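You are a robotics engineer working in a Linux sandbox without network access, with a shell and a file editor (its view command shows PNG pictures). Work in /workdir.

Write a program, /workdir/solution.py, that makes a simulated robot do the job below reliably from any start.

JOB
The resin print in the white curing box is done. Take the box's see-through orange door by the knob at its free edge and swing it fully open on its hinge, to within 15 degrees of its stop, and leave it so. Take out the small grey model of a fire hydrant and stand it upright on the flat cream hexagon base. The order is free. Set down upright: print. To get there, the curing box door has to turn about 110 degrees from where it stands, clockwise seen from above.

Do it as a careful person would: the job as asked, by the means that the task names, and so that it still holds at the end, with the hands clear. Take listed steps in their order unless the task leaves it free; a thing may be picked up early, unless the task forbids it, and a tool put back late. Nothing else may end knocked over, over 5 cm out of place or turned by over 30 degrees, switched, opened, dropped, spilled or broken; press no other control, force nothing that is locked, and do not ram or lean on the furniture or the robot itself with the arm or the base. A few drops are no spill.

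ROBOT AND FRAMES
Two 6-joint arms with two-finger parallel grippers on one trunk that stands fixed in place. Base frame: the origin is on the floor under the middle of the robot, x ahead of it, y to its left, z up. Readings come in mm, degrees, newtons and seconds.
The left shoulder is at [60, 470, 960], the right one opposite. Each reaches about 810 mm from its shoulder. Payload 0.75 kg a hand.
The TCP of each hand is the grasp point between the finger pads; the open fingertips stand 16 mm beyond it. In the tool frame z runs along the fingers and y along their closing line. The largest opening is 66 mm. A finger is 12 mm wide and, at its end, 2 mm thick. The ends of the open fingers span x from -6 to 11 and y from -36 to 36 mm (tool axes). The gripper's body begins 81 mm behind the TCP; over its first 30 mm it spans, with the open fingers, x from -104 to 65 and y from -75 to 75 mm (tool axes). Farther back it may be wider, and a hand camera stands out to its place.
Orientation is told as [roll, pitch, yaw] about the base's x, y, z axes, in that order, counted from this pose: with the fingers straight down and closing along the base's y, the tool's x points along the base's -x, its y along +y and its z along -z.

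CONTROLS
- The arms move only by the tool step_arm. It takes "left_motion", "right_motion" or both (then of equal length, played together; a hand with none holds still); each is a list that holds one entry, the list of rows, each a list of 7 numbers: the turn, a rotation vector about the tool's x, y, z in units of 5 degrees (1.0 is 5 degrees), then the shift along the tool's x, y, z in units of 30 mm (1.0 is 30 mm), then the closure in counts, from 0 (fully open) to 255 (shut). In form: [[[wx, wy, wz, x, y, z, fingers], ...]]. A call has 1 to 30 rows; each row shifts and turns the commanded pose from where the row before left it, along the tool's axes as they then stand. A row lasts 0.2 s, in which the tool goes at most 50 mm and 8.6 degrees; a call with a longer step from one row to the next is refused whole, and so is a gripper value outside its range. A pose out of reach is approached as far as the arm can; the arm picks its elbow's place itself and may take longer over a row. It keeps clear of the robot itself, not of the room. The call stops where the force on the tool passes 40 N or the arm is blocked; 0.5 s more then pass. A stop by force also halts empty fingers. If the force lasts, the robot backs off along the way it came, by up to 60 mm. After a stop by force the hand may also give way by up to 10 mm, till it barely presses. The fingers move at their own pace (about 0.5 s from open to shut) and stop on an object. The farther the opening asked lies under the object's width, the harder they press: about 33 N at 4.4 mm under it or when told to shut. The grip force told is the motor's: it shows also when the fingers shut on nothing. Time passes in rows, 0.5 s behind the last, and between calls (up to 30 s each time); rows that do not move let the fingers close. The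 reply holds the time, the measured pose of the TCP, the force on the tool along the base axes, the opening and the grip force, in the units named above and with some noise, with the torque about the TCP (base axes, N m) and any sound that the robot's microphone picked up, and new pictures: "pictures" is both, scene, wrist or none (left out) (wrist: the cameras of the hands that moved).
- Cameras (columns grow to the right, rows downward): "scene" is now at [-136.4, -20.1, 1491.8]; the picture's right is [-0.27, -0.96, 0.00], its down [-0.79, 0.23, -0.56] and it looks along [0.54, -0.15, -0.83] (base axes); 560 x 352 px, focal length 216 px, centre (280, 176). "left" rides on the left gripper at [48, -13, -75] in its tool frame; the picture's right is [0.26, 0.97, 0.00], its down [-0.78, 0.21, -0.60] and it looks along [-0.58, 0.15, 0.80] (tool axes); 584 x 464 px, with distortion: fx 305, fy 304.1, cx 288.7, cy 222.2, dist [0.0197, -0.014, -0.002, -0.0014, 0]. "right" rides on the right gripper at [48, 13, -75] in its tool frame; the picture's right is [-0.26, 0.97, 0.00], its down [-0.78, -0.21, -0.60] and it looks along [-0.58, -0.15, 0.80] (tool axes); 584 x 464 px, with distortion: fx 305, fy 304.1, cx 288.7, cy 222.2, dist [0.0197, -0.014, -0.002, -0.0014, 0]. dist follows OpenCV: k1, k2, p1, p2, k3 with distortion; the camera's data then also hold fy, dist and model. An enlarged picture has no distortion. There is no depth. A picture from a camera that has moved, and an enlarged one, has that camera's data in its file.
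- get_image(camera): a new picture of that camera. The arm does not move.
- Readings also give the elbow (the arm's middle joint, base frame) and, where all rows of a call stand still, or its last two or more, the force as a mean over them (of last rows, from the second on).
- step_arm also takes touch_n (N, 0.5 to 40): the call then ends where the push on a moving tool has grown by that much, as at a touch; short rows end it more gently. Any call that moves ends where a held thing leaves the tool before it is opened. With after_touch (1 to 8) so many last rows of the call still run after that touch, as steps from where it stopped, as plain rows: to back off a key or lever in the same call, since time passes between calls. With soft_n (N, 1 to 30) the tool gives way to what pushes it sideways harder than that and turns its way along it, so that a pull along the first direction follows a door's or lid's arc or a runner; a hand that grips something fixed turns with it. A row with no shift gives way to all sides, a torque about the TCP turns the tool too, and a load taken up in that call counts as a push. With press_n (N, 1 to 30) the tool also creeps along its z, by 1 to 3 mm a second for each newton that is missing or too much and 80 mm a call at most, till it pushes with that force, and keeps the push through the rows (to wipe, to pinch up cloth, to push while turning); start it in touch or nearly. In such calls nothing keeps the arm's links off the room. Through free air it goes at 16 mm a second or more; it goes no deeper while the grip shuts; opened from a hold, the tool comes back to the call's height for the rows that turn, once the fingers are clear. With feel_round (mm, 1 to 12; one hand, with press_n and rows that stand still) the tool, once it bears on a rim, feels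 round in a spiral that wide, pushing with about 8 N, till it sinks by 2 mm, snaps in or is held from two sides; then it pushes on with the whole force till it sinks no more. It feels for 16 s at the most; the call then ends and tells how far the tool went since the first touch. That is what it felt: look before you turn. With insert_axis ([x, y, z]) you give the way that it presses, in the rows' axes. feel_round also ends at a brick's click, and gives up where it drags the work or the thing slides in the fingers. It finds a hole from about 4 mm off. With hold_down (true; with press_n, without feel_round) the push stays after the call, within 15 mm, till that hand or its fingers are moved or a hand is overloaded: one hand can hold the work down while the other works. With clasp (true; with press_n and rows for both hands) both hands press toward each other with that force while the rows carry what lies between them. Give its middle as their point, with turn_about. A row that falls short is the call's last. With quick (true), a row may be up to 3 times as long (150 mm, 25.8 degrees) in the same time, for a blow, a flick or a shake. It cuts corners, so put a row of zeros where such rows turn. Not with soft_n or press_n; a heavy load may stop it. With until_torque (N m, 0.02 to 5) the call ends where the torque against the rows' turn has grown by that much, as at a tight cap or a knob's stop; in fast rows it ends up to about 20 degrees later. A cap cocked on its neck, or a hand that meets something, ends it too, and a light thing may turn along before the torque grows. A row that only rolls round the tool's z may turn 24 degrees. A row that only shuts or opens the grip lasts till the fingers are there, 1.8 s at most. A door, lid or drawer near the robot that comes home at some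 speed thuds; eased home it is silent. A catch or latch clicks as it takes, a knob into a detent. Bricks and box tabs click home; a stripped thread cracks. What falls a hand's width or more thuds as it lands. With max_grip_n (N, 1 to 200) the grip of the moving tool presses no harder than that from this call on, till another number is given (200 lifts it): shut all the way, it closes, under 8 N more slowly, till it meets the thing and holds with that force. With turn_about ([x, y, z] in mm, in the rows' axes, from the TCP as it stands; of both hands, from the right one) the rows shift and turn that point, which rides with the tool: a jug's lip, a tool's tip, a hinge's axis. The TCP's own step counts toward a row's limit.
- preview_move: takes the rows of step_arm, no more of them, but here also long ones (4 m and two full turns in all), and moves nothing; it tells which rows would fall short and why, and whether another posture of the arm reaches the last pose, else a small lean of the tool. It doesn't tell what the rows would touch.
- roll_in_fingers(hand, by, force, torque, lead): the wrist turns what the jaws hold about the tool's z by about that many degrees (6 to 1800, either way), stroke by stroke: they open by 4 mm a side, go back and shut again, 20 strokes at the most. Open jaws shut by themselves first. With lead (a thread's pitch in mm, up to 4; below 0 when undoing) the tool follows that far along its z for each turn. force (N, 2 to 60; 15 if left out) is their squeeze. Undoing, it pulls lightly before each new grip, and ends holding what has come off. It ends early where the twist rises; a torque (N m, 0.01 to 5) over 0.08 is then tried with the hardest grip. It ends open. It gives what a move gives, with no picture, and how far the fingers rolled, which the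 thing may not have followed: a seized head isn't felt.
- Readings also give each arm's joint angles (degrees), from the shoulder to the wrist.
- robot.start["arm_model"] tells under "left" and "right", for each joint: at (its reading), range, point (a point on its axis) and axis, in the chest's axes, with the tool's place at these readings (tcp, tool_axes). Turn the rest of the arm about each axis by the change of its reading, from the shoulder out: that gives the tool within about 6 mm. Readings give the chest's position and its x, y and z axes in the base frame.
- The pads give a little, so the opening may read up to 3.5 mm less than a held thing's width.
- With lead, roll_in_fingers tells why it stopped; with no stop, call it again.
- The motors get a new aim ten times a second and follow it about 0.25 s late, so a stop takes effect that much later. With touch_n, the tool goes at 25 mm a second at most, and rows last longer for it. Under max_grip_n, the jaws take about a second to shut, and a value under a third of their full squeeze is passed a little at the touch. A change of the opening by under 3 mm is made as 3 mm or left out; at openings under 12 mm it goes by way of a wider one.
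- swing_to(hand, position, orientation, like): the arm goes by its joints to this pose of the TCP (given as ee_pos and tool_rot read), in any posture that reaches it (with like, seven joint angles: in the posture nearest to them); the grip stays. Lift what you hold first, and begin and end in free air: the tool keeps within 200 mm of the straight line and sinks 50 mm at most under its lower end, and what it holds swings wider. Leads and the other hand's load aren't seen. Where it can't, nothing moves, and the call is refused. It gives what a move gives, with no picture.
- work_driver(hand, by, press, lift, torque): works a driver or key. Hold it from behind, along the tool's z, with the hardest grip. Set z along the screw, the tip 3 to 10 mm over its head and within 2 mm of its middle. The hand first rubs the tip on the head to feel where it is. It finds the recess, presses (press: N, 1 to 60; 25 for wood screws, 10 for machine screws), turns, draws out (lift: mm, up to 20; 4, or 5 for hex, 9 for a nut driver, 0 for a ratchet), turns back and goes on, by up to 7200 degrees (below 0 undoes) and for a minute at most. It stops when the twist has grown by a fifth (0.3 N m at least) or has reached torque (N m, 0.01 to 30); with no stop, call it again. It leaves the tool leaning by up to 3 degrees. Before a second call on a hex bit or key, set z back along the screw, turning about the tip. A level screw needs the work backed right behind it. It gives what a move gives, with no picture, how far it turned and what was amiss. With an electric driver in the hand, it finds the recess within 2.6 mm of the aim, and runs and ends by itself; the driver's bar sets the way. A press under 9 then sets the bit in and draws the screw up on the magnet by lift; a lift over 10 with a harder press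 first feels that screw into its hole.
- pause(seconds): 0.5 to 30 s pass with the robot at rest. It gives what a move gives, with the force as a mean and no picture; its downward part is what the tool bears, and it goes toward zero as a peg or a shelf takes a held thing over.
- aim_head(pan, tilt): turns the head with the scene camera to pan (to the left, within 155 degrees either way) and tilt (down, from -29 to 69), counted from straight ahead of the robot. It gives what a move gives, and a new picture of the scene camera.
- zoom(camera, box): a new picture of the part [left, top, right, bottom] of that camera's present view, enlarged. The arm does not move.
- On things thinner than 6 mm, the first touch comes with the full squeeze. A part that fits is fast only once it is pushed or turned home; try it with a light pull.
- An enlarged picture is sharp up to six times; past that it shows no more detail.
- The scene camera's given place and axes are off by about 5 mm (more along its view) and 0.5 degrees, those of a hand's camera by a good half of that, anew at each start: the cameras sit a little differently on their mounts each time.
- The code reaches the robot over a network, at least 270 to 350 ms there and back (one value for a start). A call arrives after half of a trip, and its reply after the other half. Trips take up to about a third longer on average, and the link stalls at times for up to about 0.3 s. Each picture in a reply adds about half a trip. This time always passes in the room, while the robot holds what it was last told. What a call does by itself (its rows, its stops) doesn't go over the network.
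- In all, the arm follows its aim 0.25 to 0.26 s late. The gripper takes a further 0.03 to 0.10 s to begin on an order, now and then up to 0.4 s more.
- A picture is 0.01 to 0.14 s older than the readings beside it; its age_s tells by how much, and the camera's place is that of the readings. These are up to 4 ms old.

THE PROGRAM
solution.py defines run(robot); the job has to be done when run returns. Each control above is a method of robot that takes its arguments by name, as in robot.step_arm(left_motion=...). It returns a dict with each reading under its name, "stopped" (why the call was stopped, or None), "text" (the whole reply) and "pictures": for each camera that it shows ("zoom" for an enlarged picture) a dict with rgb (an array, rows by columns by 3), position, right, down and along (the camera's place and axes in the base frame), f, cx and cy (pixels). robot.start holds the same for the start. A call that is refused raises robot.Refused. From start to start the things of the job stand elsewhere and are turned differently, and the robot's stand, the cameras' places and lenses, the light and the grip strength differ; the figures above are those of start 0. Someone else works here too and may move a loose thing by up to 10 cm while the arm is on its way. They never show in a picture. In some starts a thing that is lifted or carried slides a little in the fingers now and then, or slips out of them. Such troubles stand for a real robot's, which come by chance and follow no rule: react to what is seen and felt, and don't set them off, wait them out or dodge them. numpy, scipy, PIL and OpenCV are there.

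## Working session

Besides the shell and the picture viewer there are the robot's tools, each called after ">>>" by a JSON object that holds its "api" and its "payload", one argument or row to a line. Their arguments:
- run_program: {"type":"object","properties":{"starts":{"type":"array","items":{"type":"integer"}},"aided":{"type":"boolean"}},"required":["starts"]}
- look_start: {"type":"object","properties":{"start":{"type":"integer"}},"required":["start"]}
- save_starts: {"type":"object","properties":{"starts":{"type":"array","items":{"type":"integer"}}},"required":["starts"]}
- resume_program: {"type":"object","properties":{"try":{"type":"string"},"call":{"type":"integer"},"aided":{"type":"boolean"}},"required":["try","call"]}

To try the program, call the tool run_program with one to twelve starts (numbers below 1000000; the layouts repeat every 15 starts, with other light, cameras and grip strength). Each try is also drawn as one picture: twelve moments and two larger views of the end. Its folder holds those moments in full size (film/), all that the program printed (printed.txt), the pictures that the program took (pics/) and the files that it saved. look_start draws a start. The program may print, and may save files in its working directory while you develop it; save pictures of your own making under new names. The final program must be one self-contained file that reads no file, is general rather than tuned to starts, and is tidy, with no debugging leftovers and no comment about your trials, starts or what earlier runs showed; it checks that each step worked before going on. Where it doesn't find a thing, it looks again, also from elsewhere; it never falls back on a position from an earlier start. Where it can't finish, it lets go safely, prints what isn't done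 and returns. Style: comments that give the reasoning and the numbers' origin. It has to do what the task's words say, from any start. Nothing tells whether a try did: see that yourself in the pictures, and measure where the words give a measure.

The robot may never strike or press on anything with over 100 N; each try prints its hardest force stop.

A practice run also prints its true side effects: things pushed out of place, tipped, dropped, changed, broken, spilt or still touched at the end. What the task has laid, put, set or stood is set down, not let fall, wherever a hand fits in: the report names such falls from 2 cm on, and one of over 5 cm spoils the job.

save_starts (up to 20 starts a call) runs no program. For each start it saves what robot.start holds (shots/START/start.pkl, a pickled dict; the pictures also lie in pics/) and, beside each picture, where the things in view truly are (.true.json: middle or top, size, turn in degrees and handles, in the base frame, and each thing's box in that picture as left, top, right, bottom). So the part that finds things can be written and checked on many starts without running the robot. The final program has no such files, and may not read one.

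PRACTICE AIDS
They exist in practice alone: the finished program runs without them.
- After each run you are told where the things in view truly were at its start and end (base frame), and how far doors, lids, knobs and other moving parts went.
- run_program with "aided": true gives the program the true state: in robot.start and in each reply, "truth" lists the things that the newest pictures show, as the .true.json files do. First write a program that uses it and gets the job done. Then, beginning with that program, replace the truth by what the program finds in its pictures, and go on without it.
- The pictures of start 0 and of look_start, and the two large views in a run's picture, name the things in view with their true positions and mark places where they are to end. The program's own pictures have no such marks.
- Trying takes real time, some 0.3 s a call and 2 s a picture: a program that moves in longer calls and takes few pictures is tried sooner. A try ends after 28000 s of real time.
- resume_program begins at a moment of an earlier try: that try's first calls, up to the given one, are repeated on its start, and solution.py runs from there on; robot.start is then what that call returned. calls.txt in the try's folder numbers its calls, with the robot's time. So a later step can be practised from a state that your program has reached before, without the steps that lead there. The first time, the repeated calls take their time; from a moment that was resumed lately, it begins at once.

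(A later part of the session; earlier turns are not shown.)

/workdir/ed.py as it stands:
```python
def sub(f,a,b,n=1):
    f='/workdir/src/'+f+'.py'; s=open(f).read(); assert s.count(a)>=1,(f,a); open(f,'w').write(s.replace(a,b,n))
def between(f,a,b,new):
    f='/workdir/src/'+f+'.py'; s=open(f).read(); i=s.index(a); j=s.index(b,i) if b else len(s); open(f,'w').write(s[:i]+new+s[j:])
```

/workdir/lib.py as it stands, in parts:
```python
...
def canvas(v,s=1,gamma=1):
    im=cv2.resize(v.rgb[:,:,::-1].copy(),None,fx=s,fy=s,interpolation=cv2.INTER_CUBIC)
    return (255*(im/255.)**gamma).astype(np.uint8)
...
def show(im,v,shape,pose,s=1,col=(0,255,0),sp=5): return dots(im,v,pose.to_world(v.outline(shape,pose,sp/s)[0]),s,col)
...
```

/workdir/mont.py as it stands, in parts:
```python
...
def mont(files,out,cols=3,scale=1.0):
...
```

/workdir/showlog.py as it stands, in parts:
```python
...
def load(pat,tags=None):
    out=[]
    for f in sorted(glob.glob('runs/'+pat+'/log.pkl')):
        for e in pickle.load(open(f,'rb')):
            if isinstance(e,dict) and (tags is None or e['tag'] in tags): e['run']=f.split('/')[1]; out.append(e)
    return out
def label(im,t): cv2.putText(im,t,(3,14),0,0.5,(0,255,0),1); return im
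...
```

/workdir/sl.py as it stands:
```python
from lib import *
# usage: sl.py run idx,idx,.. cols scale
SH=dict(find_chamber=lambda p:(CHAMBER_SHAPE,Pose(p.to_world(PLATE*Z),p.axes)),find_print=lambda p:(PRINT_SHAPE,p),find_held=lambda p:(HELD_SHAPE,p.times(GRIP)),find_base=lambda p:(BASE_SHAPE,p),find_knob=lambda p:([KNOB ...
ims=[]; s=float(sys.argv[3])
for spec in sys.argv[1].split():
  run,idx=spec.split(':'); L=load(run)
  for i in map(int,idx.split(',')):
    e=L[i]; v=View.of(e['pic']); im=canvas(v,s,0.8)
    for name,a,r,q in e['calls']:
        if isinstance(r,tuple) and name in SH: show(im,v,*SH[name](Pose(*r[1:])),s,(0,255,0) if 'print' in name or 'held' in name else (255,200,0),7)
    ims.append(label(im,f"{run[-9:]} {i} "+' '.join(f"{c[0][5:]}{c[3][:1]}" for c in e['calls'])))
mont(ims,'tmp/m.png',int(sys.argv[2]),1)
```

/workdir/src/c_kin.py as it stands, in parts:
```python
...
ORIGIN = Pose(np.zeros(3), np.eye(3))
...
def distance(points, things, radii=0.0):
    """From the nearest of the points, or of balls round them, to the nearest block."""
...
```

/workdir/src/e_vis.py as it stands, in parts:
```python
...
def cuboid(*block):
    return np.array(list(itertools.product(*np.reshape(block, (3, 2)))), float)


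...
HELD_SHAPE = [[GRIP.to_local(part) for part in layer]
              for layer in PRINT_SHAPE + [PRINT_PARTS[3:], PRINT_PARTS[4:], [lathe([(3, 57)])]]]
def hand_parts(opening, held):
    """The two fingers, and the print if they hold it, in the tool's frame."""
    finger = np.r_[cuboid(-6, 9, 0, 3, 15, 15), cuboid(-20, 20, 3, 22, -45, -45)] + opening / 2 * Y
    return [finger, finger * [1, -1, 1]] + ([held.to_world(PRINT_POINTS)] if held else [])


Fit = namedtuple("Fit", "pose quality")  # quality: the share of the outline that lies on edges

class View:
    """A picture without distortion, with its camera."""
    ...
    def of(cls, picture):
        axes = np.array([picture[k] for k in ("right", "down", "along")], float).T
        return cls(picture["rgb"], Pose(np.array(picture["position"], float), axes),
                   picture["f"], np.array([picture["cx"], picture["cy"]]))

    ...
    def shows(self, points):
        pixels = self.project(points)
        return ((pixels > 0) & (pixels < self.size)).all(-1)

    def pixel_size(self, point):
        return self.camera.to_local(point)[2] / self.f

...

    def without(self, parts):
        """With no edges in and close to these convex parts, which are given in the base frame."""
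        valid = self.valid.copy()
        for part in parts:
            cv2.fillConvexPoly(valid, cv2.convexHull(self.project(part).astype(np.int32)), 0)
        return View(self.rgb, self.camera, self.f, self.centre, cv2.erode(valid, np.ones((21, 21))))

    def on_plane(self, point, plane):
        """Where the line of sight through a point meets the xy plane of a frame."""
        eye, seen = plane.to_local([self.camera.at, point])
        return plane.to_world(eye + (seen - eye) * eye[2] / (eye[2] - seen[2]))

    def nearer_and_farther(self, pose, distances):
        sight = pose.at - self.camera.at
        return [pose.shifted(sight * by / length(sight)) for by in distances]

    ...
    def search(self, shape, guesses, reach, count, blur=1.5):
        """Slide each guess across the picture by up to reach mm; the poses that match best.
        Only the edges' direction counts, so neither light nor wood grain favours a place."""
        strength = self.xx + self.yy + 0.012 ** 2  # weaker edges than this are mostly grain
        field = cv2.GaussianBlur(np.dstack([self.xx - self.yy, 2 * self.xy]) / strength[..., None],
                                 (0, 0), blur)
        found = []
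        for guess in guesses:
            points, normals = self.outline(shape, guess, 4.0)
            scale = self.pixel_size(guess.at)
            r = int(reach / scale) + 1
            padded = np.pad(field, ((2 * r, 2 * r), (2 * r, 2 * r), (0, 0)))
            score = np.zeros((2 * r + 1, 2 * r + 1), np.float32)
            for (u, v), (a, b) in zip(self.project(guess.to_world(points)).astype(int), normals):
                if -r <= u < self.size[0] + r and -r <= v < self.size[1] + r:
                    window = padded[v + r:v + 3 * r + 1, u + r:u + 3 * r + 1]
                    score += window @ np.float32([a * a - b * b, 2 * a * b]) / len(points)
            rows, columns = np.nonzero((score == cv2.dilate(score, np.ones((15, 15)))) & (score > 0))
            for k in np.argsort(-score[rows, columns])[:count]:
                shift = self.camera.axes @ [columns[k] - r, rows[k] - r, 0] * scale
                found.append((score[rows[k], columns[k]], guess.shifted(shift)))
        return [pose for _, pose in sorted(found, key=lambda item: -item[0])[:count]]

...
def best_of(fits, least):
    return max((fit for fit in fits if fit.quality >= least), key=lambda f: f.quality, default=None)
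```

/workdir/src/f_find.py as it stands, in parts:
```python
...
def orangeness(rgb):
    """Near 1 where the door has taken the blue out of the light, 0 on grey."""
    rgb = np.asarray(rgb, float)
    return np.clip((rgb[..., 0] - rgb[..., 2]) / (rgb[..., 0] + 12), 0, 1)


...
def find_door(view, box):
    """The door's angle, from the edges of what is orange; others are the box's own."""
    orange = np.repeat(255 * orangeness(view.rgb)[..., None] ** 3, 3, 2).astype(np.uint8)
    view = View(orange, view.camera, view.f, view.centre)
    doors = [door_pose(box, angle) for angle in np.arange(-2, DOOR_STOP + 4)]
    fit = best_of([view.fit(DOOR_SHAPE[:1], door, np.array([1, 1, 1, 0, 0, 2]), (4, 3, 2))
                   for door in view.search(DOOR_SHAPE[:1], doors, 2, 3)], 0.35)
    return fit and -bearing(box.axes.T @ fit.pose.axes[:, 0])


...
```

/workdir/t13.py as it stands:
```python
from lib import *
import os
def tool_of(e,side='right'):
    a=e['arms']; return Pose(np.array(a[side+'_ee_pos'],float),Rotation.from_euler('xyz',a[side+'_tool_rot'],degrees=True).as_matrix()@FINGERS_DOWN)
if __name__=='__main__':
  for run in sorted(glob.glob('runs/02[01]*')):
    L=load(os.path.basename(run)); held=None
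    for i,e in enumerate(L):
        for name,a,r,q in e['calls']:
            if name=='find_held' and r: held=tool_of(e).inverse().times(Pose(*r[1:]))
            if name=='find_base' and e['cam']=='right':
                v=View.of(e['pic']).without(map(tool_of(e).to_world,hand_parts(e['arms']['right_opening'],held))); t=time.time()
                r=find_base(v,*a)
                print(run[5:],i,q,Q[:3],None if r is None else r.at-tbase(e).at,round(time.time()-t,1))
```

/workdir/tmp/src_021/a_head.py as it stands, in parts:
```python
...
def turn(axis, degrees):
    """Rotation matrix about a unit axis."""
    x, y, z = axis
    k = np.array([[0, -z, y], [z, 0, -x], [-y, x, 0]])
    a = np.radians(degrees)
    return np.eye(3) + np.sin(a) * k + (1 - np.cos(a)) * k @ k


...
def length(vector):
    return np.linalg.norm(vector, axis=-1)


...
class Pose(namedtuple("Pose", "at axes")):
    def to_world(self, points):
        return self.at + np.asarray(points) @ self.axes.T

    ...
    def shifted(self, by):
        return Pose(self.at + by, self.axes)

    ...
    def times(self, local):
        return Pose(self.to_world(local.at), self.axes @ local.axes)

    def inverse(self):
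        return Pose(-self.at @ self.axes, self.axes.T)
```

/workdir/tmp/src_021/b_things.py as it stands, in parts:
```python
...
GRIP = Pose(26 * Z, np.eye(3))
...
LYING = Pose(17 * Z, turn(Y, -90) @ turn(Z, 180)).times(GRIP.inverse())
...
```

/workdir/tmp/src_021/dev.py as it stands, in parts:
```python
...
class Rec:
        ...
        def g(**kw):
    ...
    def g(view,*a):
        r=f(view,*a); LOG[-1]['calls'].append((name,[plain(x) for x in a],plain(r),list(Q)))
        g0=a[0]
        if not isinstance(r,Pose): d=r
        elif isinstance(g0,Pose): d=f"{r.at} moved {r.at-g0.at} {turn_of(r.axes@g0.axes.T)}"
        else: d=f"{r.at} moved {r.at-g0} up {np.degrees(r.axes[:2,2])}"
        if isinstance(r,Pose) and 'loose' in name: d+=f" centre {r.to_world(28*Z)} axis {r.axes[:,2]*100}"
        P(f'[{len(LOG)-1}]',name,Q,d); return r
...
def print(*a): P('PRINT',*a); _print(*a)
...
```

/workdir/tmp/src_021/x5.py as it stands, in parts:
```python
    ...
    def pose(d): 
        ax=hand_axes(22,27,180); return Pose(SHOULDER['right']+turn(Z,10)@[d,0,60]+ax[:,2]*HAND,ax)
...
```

```bash
cd /workdir && python sl.py '020_start1:129,130 021_start7:67,69,82,219,221,242,244,269,291,71' 4 0.72
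```

```text
(no output)
```

View /workdir/tmp/m.png

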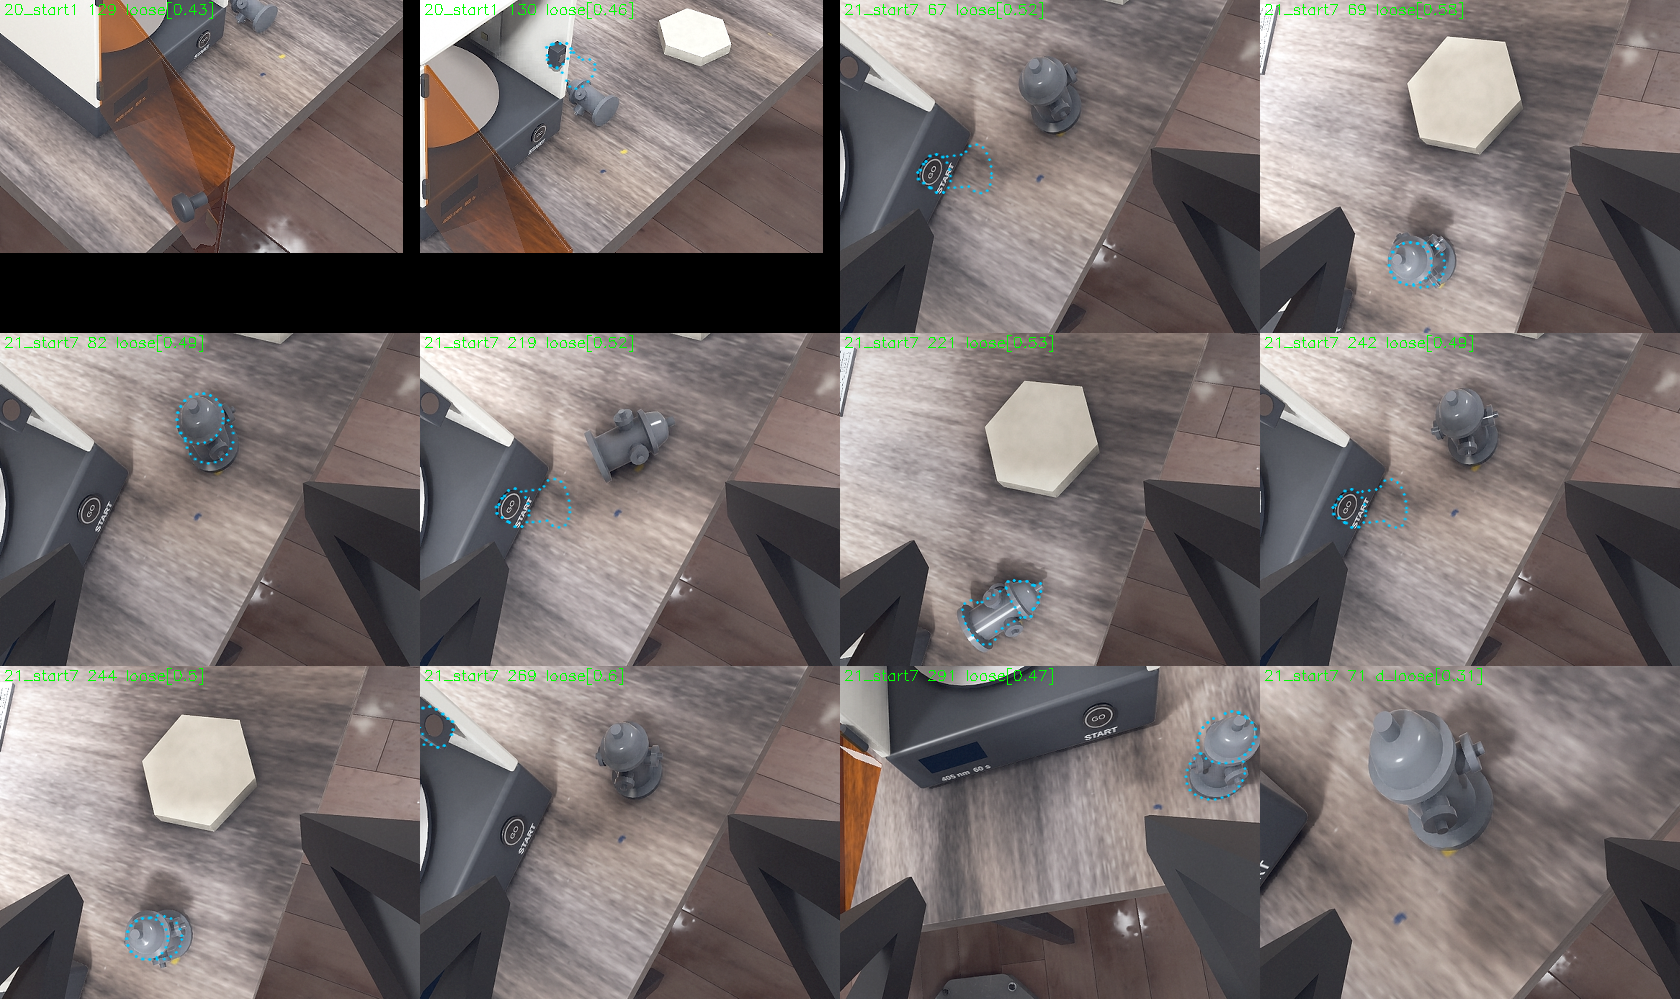

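```bash
cd /workdir && cat > /tmp/e.py <<'E'
from ed import *
between('f_find','def find_loose','def find_base_under','''def fit_loose(view, middles, doubt, reach):
    """Fits of the print's middle near these poses, of which the distance is known to doubt mm."""
    guesses = [guess for middle in middles
               for guess in view.nearer_and_farther(middle, np.linspace(-doubt, doubt, 7))]
    return [view.fit(HELD_SHAPE, guess, np.array([6, 6, 6, 3, 3, 5]), (12, 8, 6, 4, 3, 2, 2))
            for guess in view.search(HELD_SHAPE, guesses, reach, 5, 2.5)]


def find_loose(view, spot, reach):
    """The print, standing or lying, within reach of a spot on the table: first the five likeliest
    places, then every attitude at each of them."""
    attitudes = [GRIP] + [Pose(np.zeros(3), turn(Z, yaw)).times(LYING).times(GRIP) for yaw in range(0, 360, 15)]
    steps = np.arange(-(reach // 70), reach // 70 + 1) * 70.0
    guesses = [attitude.shifted(spot + [x, y, 0]) for x in steps for y in steps for attitude in attitudes]
    places = []
    for guess in view.search(HELD_SHAPE, [guess for guess in guesses if view.shows(guess.at)], 45, 80, 2.5):
        place = view.on_plane(guess.at, GRIP.shifted(spot))
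        if all(length(place - other) > 25 for other in places):
            places.append(place)
    fit = best_of([fit for place in places[:5] for fit in fit_loose(
        view, [Pose(place, attitude.axes) for attitude in attitudes], 24, 15)], 0.45)
    return fit and fit.pose.times(GRIP.inverse())


def refind_loose(view, foot, reach):
    """The same print from close by, where its size tells its distance."""
    fit = best_of(fit_loose(view, [foot.times(GRIP)], reach, reach), 0.48)
    return fit and fit.pose.times(GRIP.inverse())


''')
E
PYTHONPATH=. python /tmp/e.py && cat > t15.py <<'E'
from t13 import *
from multiprocessing import Pool
jobs=[]
for run in ['020_start1','021_start7','021_start11']:
    L=load(run); ch=None; neg=0
    for i,e in enumerate(L):
        for name,a,r,q in e['calls']:
            if name=='find_chamber' and r: ch=Pose(*r[1:])
            if name=='find_loose' and e['cam']=='right':
                o=e['truth']['hydrant print']; c=np.array(o['centre'])
                if c[2]<700:
                    neg+=1
                    if neg>3: continue
                jobs.append((run,i,e,ch,np.r_[a[0][1][:2],758.],q))
def one(k):
    run,i,e,ch,spot,q=jobs[k]; o=e['truth']['hydrant print']; c=np.array(o['centre']); t=time.process_time()
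    v=View.of(e['pic']).without([*map(tool_of(e).to_world,hand_parts(66,None)),ch.to_world(cuboid(-95,95,-95,95,0,235))])
    r=find_loose(v,spot,140)
    im=canvas(v,0.7); im[cv2.resize(v.valid,im.shape[1::-1])==0]//=2
    if r: show(im,v,HELD_SHAPE,r.times(GRIP),0.7)
    return f"{run} {i} tilt {o['tilt']} vis {v.shows(c)} old {q[:1]} new {Q[:1]} {None if r is None else (r.to_world(28*Z)-c,r.axes[:,2]*100)} {time.process_time()-t:.1f}",label(im,f'{i} {Q[:1]}')
cv2.setNumThreads(1)
R=Pool(2).map(one,range(len(jobs)))
for s,im in R: print(s)
mont([im for s,im in R][:20],'tmp/m.png',5,1)
E
OMP_NUM_THREADS=1 python t15.py
```

```text
020_start1 154 tilt 95 vis True old [0.52] new [0.38] None 6.9
020_start1 156 tilt 95 vis True old [0.4] new [0.43] None 7.8
020_start1 157 tilt 95 vis True old [0.37] new [0.39] None 7.8
021_start7 43 tilt 95 vis True old [0.76] new [0.68] (array([-6. ,  0.5, -6.3]), array([-21.4, -97.7,  -2.1])) 8.8
021_start7 65 tilt 0 vis False old [0.48] new [0.45] (array([-87. ,   0.7, -29.4]), array([-60.1, -79.3,  -9.8])) 8.1
021_start7 67 tilt 0 vis True old [0.52] new [0.55] (array([ 4. ,  6.8, 10.4]), array([ 2. ,  5.3, 99.8])) 8.2
021_start7 69 tilt 0 vis True old [0.58] new [0.75] (array([-4.4, -4. , -0.8]), array([-1.1, 13. , 99.1])) 8.8
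021_start7 80 tilt 0 vis False old [0.48] new [0.41] None 8.8
021_start7 82 tilt 0 vis True old [0.49] new [0.57] (array([ 3.5,  5.7, 10.9]), array([ 1.4,  7.2, 99.7])) 8.8
021_start7 102 tilt 0 vis False old [0.46] new [0.44] None 8.3
021_start7 104 tilt 0 vis True old [0.72] new [0.75] (array([ 4.6,  5.7, 11.2]), array([-3.4, 11.5, 99.3])) 7.2
021_start7 126 tilt 0 vis False old [0.5] new [0.41] None 7.3
021_start7 128 tilt 0 vis True old [0.61] new [0.79] (array([ 5.1,  6.8, 11.6]), array([-3.2, 10.7, 99.4])) 7.3
021_start7 150 tilt 0 vis False old [0.47] new [0.43] None 7.5
021_start7 152 tilt 0 vis True old [0.58] new [0.79] (array([ 4.1,  6. , 11.3]), array([-3.8, 10.9, 99.3])) 7.5
021_start7 173 tilt 0 vis True old [0.66] new [0.78] (array([ 2.3, 19.7,  1.8]), array([-8.8,  6.9, 99.4])) 6.9
021_start7 202 tilt 95 vis True old [0.72] new [0.56] (array([-11.6,   7. ,  -4.8]), array([ 83.4, -55.1,   2.3])) 8.2
021_start7 217 tilt 95 vis False old [0.47] new [0.44] None 7.5
021_start7 219 tilt 95 vis True old [0.52] new [0.49] (array([14.6,  0.6, -4.9]), array([ 25.3, -96.7,   4.1])) 7.5
021_start7 221 tilt 95 vis True old [0.53] new [0.73] (array([-3.6, -9.3, -0.6]), array([ 21.2, -97.5,   6.2])) 7.6
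021_start7 241 tilt 0 vis False old [0.43] new [0.43] None 8.2
021_start7 242 tilt 0 vis True old [0.49] new [0.77] (array([9. , 4.2, 9.8]), array([-7.2, 10.6, 99.2])) 7.6
021_start7 244 tilt 0 vis True old [0.5] new [0.82] (array([-0.6, -6.7, -2. ]), array([-3.1, 11. , 99.3])) 7.4
021_start7 267 tilt 0 vis False old [0.49] new [0.41] None 7.3
021_start7 269 tilt 0 vis True old [0.6] new [0.74] (array([ 7.2,  3.8, 12.2]), array([-3.9, 11.3, 99.3])) 8.5
021_start7 271 tilt 0 vis True old [0.67] new [0.84] (array([-0.2, -6.7, -1.1]), array([-3.4, 10.8, 99.4])) 8.0
021_start7 291 tilt 0 vis True old [0.47] new [0.71] (array([ 0.1, 15.7,  4.5]), array([-6.3,  8.4, 99.4])) 6.7
021_start7 320 tilt 95 vis False old [0.48] new [0.47] (array([-129.1,  621.9,  775.1]), array([48.8, 87.3, -0.6])) 6.7
021_start7 322 tilt 95 vis True old [0.49] new [0.44] None 7.5
021_start7 324 tilt 95 vis True old [0.46] new [0.4] None 8.8
021_start11 42 tilt 95 vis False old [0.49] new [0.46] (array([957. , 352.7, 756.8]), array([-99.6,   1. ,  -9.3])) 8.5
021_start11 44 tilt 95 vis False old [0.34] new [0.43] None 8.6
021_start11 45 tilt 95 vis False old [0.44] new [0.47] (array([1211. ,   93.7,  751.1]), array([ 3.4, 99.9,  1.3])) 8.5
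```

```bash
cd /workdir && cat > /tmp/e.py <<'E'
from ed import *
between('f_find','def find_loose','def refind_loose','''def find_loose(view, ground, reach):
    """The print, standing or lying, on the xy plane of ground within reach of its origin: first
    the five likeliest places, then every attitude at each of them."""
    lying = [Pose(np.zeros(3), turn(Z, yaw)).times(LYING) for yaw in range(0, 360, 15)]
    attitudes = [foot.times(GRIP) for foot in [ORIGIN] + lying]
    steps = np.arange(-(reach // 70), reach // 70 + 1) * 70.0
    guesses = [ground.times(attitude.shifted([x, y, 0]))
               for x in steps for y in steps for attitude in attitudes]
    places = []
    for guess in view.search(HELD_SHAPE, [g for g in guesses if view.shows(g.at)], 45, 80, 2.5):
        place = view.on_plane(guess.at, ground.times(GRIP))
        if all(length(place - other) > 25 for other in places):
            places.append(place)
    fit = best_of([fit for place in places[:5] for fit in fit_loose(
        view, [Pose(place, ground.axes @ attitude.axes) for attitude in attitudes], 24, 15)], 0.45)
    return fit and fit.pose.times(GRIP.inverse())


''')
E
PYTHONPATH=. python /tmp/e.py && sed -i 's/r=find_loose(v,spot,140)/r=find_loose(v,Pose(spot,ch.axes),140)/' t15.py && OMP_NUM_THREADS=1 python t15.py | cut -c1-140
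```

```text
020_start1 154 tilt 95 vis True old [0.52] new [0.45] None 7.4
020_start1 156 tilt 95 vis True old [0.4] new [0.44] None 8.0
020_start1 157 tilt 95 vis True old [0.37] new [0.45] None 7.1
021_start7 43 tilt 95 vis True old [0.76] new [0.45] (array([-98.6,  -1.8, -21.8]), array([-18.9,   8.7,  97.8])) 6.5
021_start7 65 tilt 0 vis False old [0.48] new [0.43] None 6.1
021_start7 67 tilt 0 vis True old [0.52] new [0.7] (array([6.3, 6.4, 9.4]), array([-6.9, 10.9, 99.2])) 7.5
021_start7 69 tilt 0 vis True old [0.58] new [0.77] (array([-3.8, -3.3, -2.4]), array([-3.3, 11.2, 99.3])) 8.9
021_start7 80 tilt 0 vis False old [0.48] new [0.46] (array([-200. ,  242.7,  -23. ]), array([ 77. , -61.4,  17.5])) 6.8
021_start7 82 tilt 0 vis True old [0.49] new [0.73] (array([6.1, 5.4, 9.6]), array([-7.1, 11.1, 99.1])) 6.4
021_start7 102 tilt 0 vis False old [0.46] new [0.45] None 5.9
021_start7 104 tilt 0 vis True old [0.72] new [0.78] (array([6.4, 6.1, 9.3]), array([-7.2, 10.3, 99.2])) 6.1
021_start7 126 tilt 0 vis False old [0.5] new [0.46] (array([-156.8,  273.3,  -24.8]), array([-97.9, -19.7,  -4.2])) 5.7
021_start7 128 tilt 0 vis True old [0.61] new [0.79] (array([7. , 7. , 9.8]), array([-7.4, 10.1, 99.2])) 7.1
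021_start7 150 tilt 0 vis False old [0.47] new [0.43] None 6.2
021_start7 152 tilt 0 vis True old [0.58] new [0.74] (array([ 4.2,  6. , 11.4]), array([-3.9, 11. , 99.3])) 6.7
021_start7 173 tilt 0 vis True old [0.66] new [0.75] (array([ 0.9, 19.3,  4. ]), array([-9.9,  6.8, 99.3])) 5.8
021_start7 202 tilt 95 vis True old [0.72] new [0.56] (array([-11.2,   7.3,  -5.6]), array([ 82.9, -55.8,   3.9])) 6.3
021_start7 217 tilt 95 vis False old [0.47] new [0.4] None 6.8
021_start7 219 tilt 95 vis True old [0.52] new [0.41] None 6.8
021_start7 221 tilt 95 vis True old [0.53] new [0.55] (array([  0.2,  -7.3, -17.8]), array([ 13.4, -97.9,  15.5])) 7.0
021_start7 241 tilt 0 vis False old [0.43] new [0.42] None 6.2
021_start7 242 tilt 0 vis True old [0.49] new [0.76] (array([9.2, 4.3, 9.5]), array([-7.2, 10.6, 99.2])) 6.7
021_start7 244 tilt 0 vis True old [0.5] new [0.81] (array([-0.6, -6.7, -2. ]), array([-3.2, 11.1, 99.3])) 8.8
021_start7 267 tilt 0 vis False old [0.49] new [0.39] None 7.8
021_start7 269 tilt 0 vis True old [0.6] new [0.72] (array([ 6.9,  3.8, 12.7]), array([-4.3, 11.4, 99.3])) 9.3
021_start7 271 tilt 0 vis True old [0.67] new [0.81] (array([-0.2, -6.7, -1.1]), array([-3.4, 11. , 99.3])) 7.3
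021_start7 291 tilt 0 vis True old [0.47] new [0.5] (array([-177.3,  282.1,  -37. ]), array([ 62.8, -74.9,  21. ])) 6.7
021_start7 320 tilt 95 vis False old [0.48] new [0.55] (array([-134.3,  741.8,  738.3]), array([ 64.5, -75.6,  10.8])) 7.9
021_start7 322 tilt 95 vis True old [0.49] new [0.47] (array([-73.2, 479. , 737. ]), array([-55.1, -83.4,   2.8])) 8.0
021_start7 324 tilt 95 vis True old [0.46] new [0.4] None 9.6
021_start11 42 tilt 95 vis False old [0.49] new [0.44] None 9.6
021_start11 44 tilt 95 vis False old [0.34] new [0.45] None 9.7
021_start11 45 tilt 95 vis False old [0.44] new [0.48] (array([1211.1,   93.7,  750.8]), array([ 3.4, 99.9,  1.7])) 9.4
```

View /workdir/tmp/m.png

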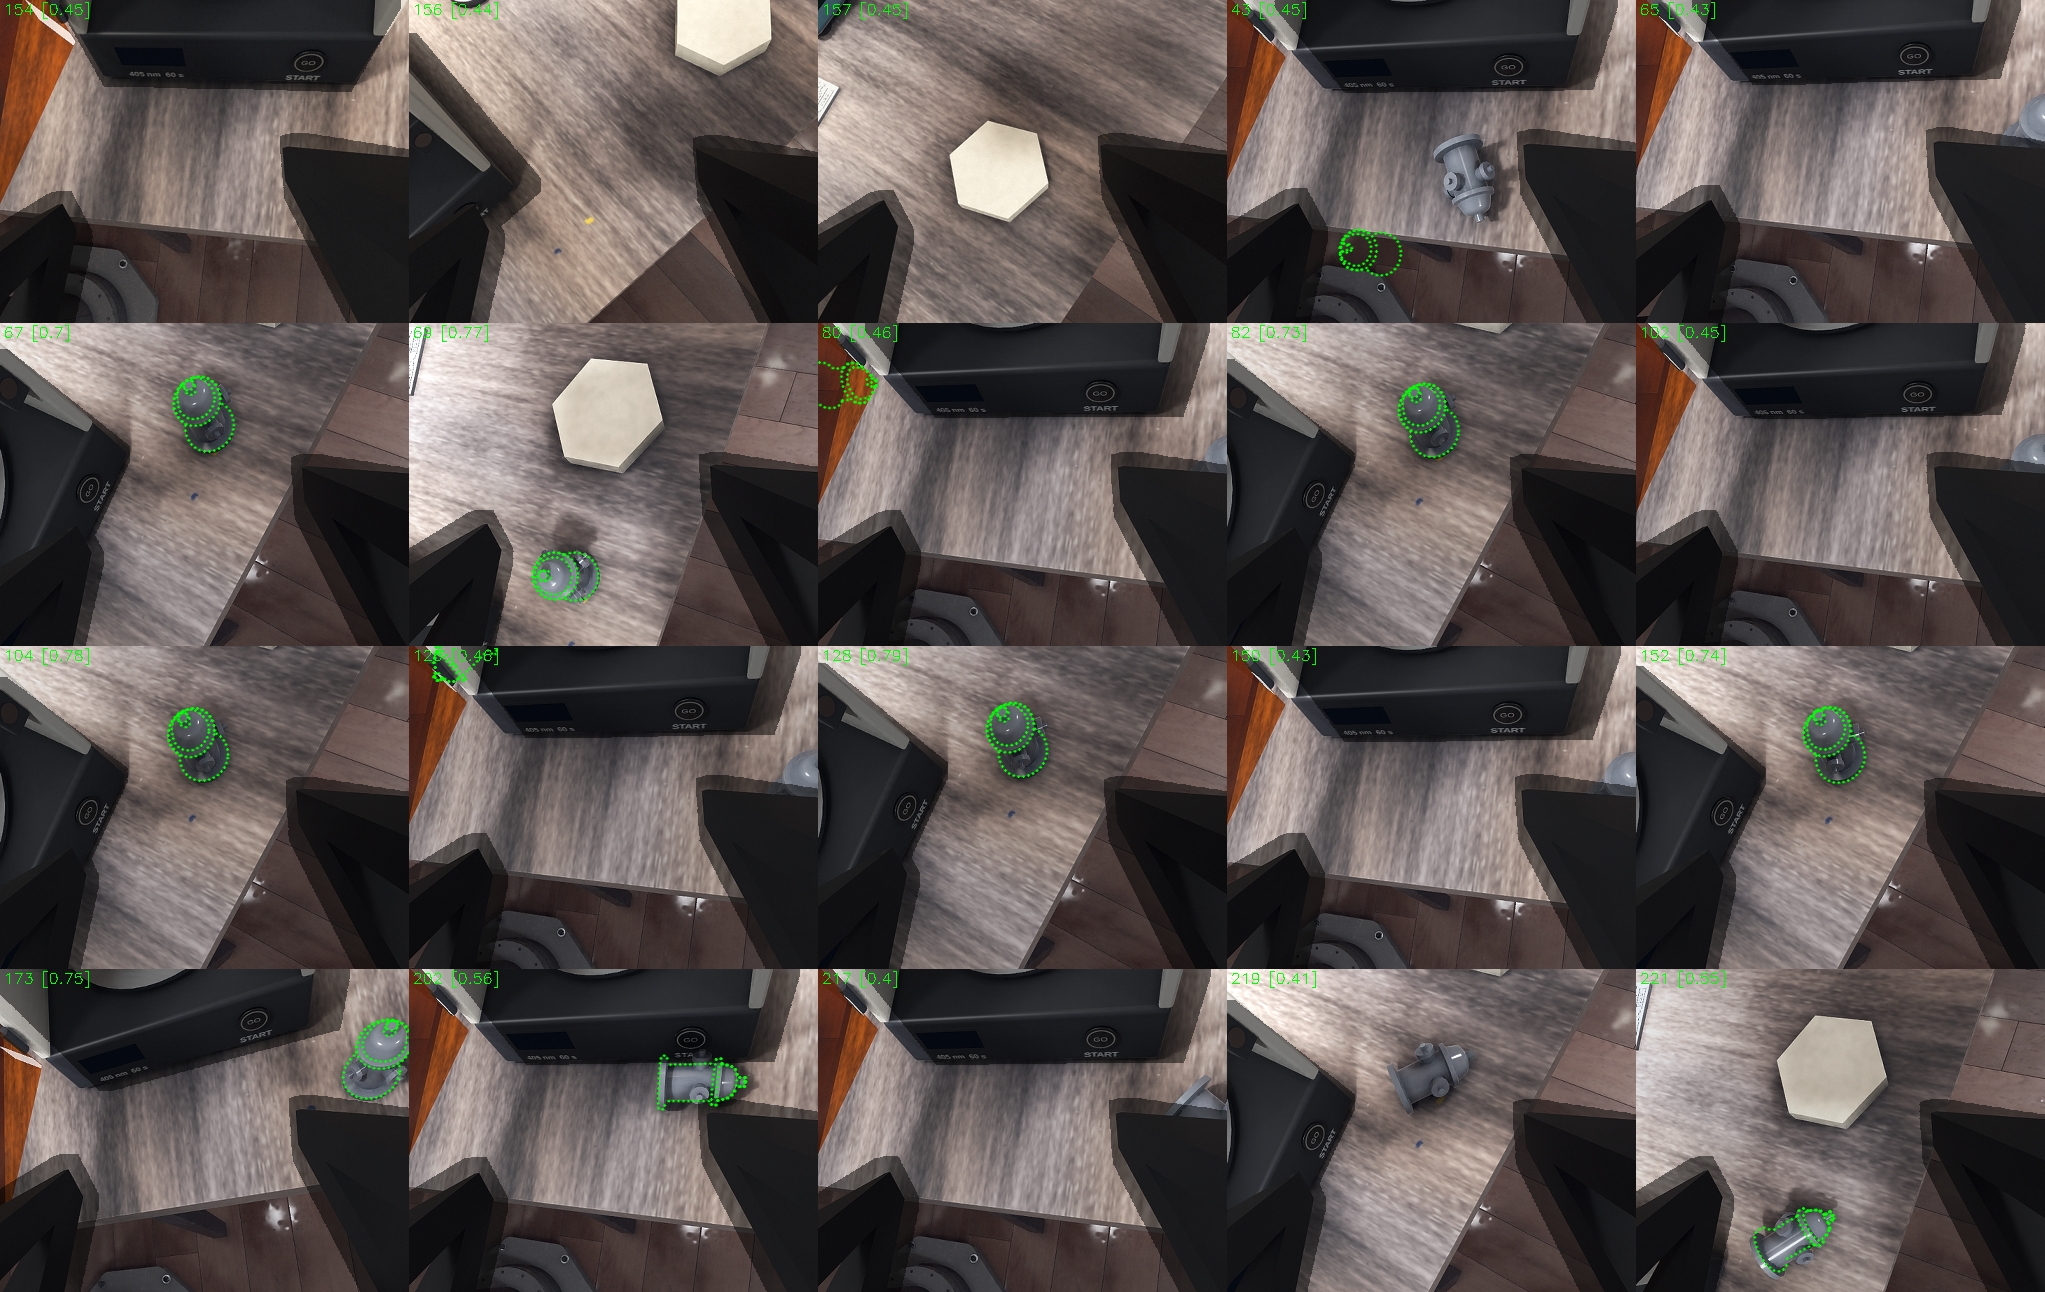

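```bash
cd /workdir && cat > t16.py <<'E'
from t13 import *
ims=[]
def chroma(rgb):
    f=cv2.GaussianBlur(rgb.astype(np.float32),(0,0),2); return (f[...,2]-f[...,0])/(f[...,2]+f[...,0]+20)
def add(rgb,t):
    c=chroma(rgb); g=np.clip(128+900*(c-np.median(c)),0,255).astype(np.uint8)
    ims.append(label(cv2.resize(rgb[...,::-1].copy(),(380,300)),t)); ims.append(cv2.resize(cv2.cvtColor(g,cv2.COLOR_GRAY2BGR),(380,300)))
for run,idx in (('021_start7',(43,219,221)),('020_start1',(41,56,102))):
    L=load(run)
    for i in idx: add(L[i]['pic']['rgb'],f'{run} {i}')
for run in sorted(glob.glob('runs/019*'))+['runs/021_start11','runs/020_start2']+sorted(glob.glob('runs/018*'))[:1]:
    L=load(os.path.basename(run)); es=[e for e in L if e['cam']=='scene' and any(c[0]=='find_print' for c in e['calls'])]
    if es: add(es[-1]['pic']['rgb'],run[5:])
mont(ims,'tmp/m.png',6,1)
E
python t16.py
```

```text
(no output)
```

View /workdir/tmp/m.png

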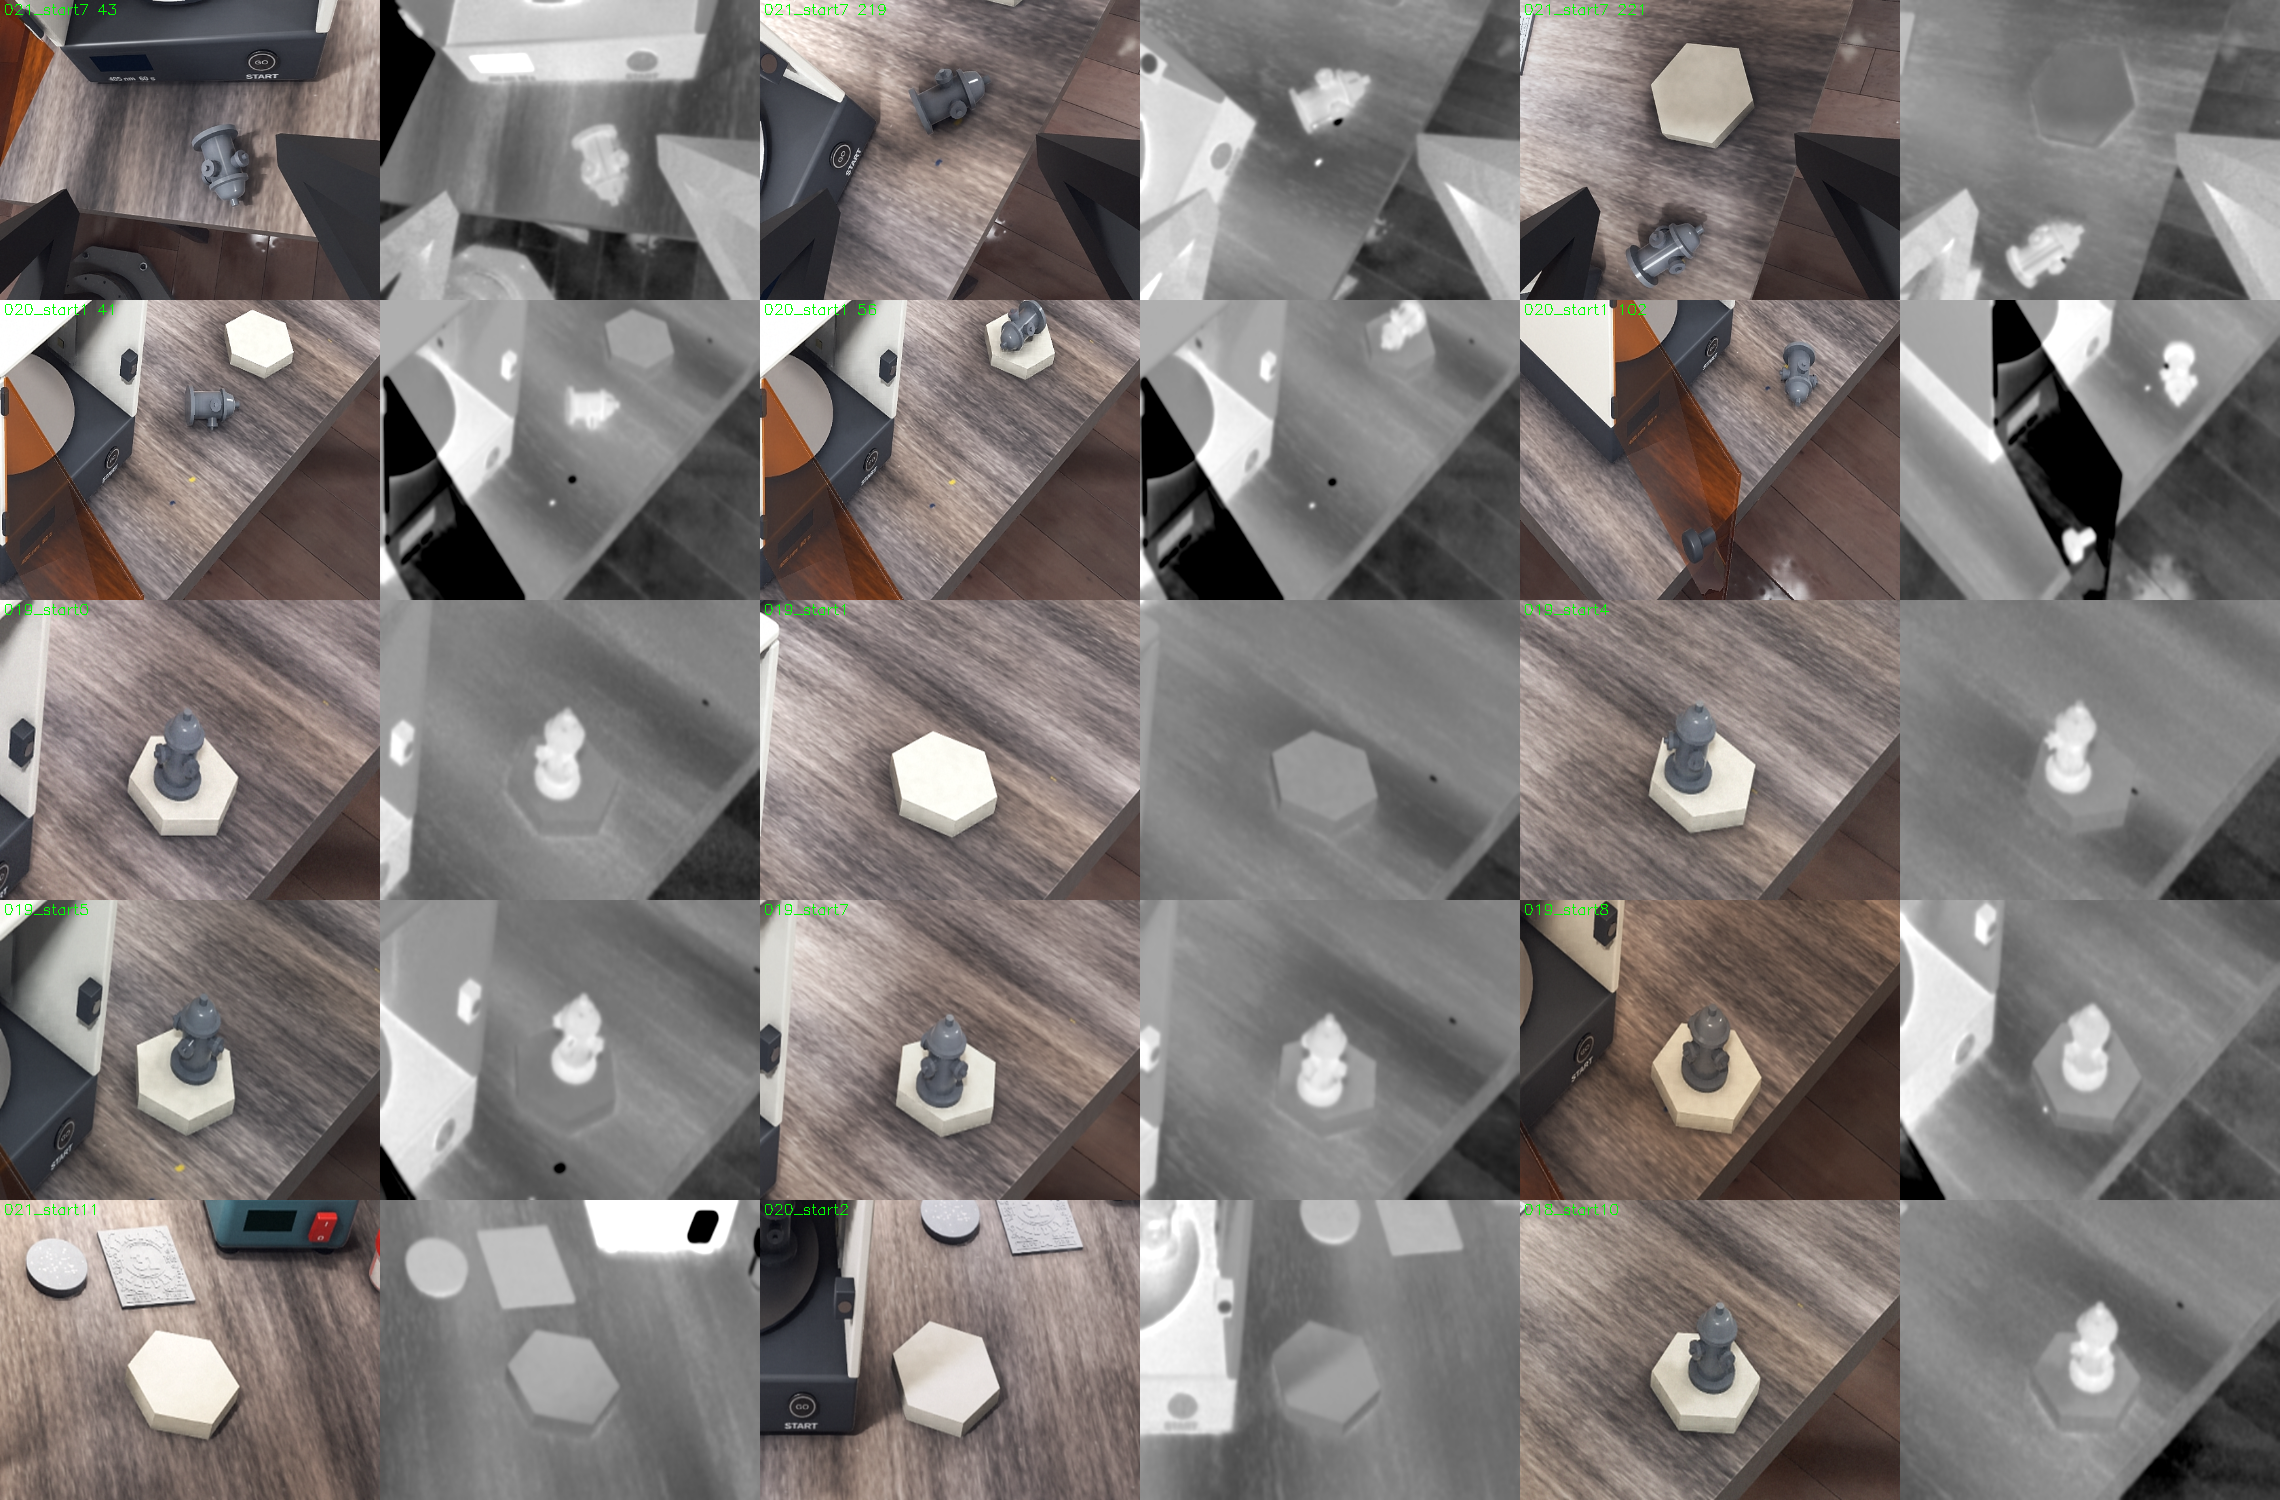

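```bash
cd /workdir && cat > /tmp/e.py <<'E'
from ed import *
between('f_find','def fit_loose','def find_base_under','''def blueness(view):
    """A grey view that is the brighter the bluer a spot is than most. The print stands out in it
    by about 0.12, under warm and cold light alike, and the wood's grain vanishes."""
    red, _, blue = cv2.split(cv2.GaussianBlur(view.rgb.astype(np.float32), (0, 0), 1.5))
    share = (blue - red) / (blue + red + 20)
    return view.in_grey(np.clip(0.3 + 3.5 * (share - np.median(share[view.valid > 0])), 0.2, 1))


def fit_loose(view, middles, doubt, reach):
    """Fits of the print's middle near these poses, of which the distance is known to doubt mm."""
    guesses = [guess for middle in middles
               for guess in view.nearer_and_farther(middle, np.linspace(-doubt, doubt, 7))]
    return [view.fit(HELD_SHAPE, guess, np.array([6, 6, 6, 3, 3, 5]), (12, 8, 6, 4, 3, 2, 2))
            for guess in blueness(view).search(HELD_SHAPE[:1], guesses, reach, 8, 2.5)]


def find_loose(view, ground):
    """The print, standing or lying, on the xy plane of ground: every attitude is tried at the
    three bluest blobs of its size."""
    blue = np.maximum(blueness(view).rgb[..., 0] / 255 - 0.3, 0) * view.valid
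    inner, outer = (cv2.GaussianBlur(blue, (0, 0), size / view.pixel_size(ground.at)) for size in (10, 25))
    lying = [Pose(np.zeros(3), turn(Z, yaw)).times(LYING) for yaw in range(0, 360, 15)]
    fits = []
    for _, pixel in peaks(inner - outer - 0.04, 3):
        ray = view.camera.to_world([*(pixel - view.centre), view.f])
        place = view.on_plane(ray, ground.times(GRIP))
        fits += fit_loose(view, [Pose(place, ground.axes @ foot.axes) for foot in [ORIGIN] + lying], 24, 20)
    fit = best_of(fits, 0.45)
    return fit and fit.pose.times(GRIP.inverse())


def refind_loose(view, foot, reach):
    """The same print from close by, where its size tells its distance."""
    fit = best_of(fit_loose(view, [foot.times(GRIP)], reach, reach), 0.48)
    return fit and fit.pose.times(GRIP.inverse())


''')
sub('f_find','''    orange = np.repeat(255 * orangeness(view.rgb)[..., None] ** 3, 3, 2).astype(np.uint8)
    view = View(orange, view.camera, view.f, view.centre)
''','''    view = view.in_grey(orangeness(view.rgb) ** 3)
''')
sub('e_vis','''    def without(self''','''    def in_grey(self, levels):
        """The same view of other brightnesses, given from 0 to 1."""
        return View(np.dstack([255 * levels] * 3).astype(np.uint8), self.camera, self.f, self.centre, self.valid)

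    def without(self''')
between('e_vis','''            rows, columns = np.nonzero((score''','''        return [pose for _, pose in sorted(found''','''            for value, pixel in peaks(score, count):
                found.append((value, guess.shifted(self.camera.axes[:, :2] @ (pixel - r) * scale)))
''')
sub('e_vis','''Fit = namedtuple(''','''def peaks(image, count):
    """(value, pixel) of its highest peaks above 0."""
    rows, columns = np.nonzero((image == cv2.dilate(image, np.ones((15, 15)))) & (image > 0))
    values = image[rows, columns]
    return [(values[k], np.array([columns[k], rows[k]])) for k in np.argsort(-values)[:count]]


Fit = namedtuple(''')
E
PYTHONPATH=. python /tmp/e.py && sed -i 's/r=find_loose(v,Pose(spot,ch.axes),140)/r=find_loose(v,Pose(spot,ch.axes))/' t15.py && OMP_NUM_THREADS=1 python t15.py | cut -c1-140
```

```text
020_start1 154 tilt 95 vis True old [0.52] new [0.35] None 2.8
020_start1 156 tilt 95 vis True old [0.4] new [0.38] None 1.8
020_start1 157 tilt 95 vis True old [0.37] new [0.22] None 1.7
021_start7 43 tilt 95 vis True old [0.76] new [0.72] (array([-6. ,  0.5, -6.4]), array([-21.3, -97.7,  -1.9])) 2.9
021_start7 65 tilt 0 vis False old [0.48] new [0.39] None 3.1
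021_start7 67 tilt 0 vis True old [0.52] new [0.69] (array([6.2, 6.4, 9.5]), array([-6.9, 10.8, 99.2])) 2.0
021_start7 69 tilt 0 vis True old [0.58] new [0.74] (array([-4.4, -4.3, -0.2]), array([-2. , 13.4, 99.1])) 2.8
021_start7 80 tilt 0 vis False old [0.48] new [0.34] None 3.0
021_start7 82 tilt 0 vis True old [0.49] new [0.73] (array([6.7, 5.5, 8.6]), array([-6.6, 10.9, 99.2])) 2.1
021_start7 102 tilt 0 vis False old [0.46] new [0.36] None 3.1
021_start7 104 tilt 0 vis True old [0.72] new [0.78] (array([6. , 6. , 9.8]), array([-7.6, 10.2, 99.2])) 1.9
021_start7 126 tilt 0 vis False old [0.5] new [0.42] None 3.0
021_start7 128 tilt 0 vis True old [0.61] new [0.79] (array([7.1, 7. , 9.6]), array([-7.3, 10.2, 99.2])) 2.9
021_start7 150 tilt 0 vis False old [0.47] new [0.42] None 3.0
021_start7 152 tilt 0 vis True old [0.58] new [0.74] (array([ 4.2,  6. , 11.2]), array([-3.8, 11. , 99.3])) 2.0
021_start7 173 tilt 0 vis True old [0.66] new [0.78] (array([-0.7, 18.9,  5.1]), array([-6.3,  8.1, 99.5])) 3.1
021_start7 202 tilt 95 vis True old [0.72] new [0.55] (array([-10.5,   7.8,  -7.2]), array([ 82.1, -56.7,   6.3])) 3.0
021_start7 217 tilt 95 vis False old [0.47] new [0.39] None 3.1
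021_start7 219 tilt 95 vis True old [0.52] new [0.58] (array([5.9, 2.2, 9.5]), array([ 19.9, -97.7,   7.6])) 2.1
021_start7 221 tilt 95 vis True old [0.53] new [0.76] (array([-3.6, -9.3, -0.7]), array([ 21. , -97.6,   6.4])) 3.0
021_start7 241 tilt 0 vis False old [0.43] new [0.42] None 3.2
021_start7 242 tilt 0 vis True old [0.49] new [0.76] (array([ 7.3,  4. , 11.5]), array([-4.6, 11.7, 99.2])) 2.1
021_start7 244 tilt 0 vis True old [0.5] new [0.78] (array([-0.6, -6.6, -2.6]), array([-3.1, 11.3, 99.3])) 2.9
021_start7 267 tilt 0 vis False old [0.49] new [0.36] None 2.9
021_start7 269 tilt 0 vis True old [0.6] new [0.72] (array([ 7. ,  3.8, 12.4]), array([-4.1, 11.3, 99.3])) 2.8
021_start7 271 tilt 0 vis True old [0.67] new [0.83] (array([-0.2, -6.7, -1.2]), array([-3.4, 11. , 99.3])) 3.0
021_start7 291 tilt 0 vis True old [0.47] new [0.73] (array([ 0.1, 15.7,  4.6]), array([-6.5,  8.5, 99.4])) 3.0
021_start7 320 tilt 95 vis False old [0.48] new [0.39] None 2.5
021_start7 322 tilt 95 vis True old [0.49] new [0.3] None 1.0
021_start7 324 tilt 95 vis True old [0.46] new [0.31] None 0.9
021_start11 42 tilt 95 vis False old [0.49] new [0.36] None 2.7
021_start11 44 tilt 95 vis False old [0.34] new [0.4] None 2.7
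021_start11 45 tilt 95 vis False old [0.44] new [0.39] None 2.7
```

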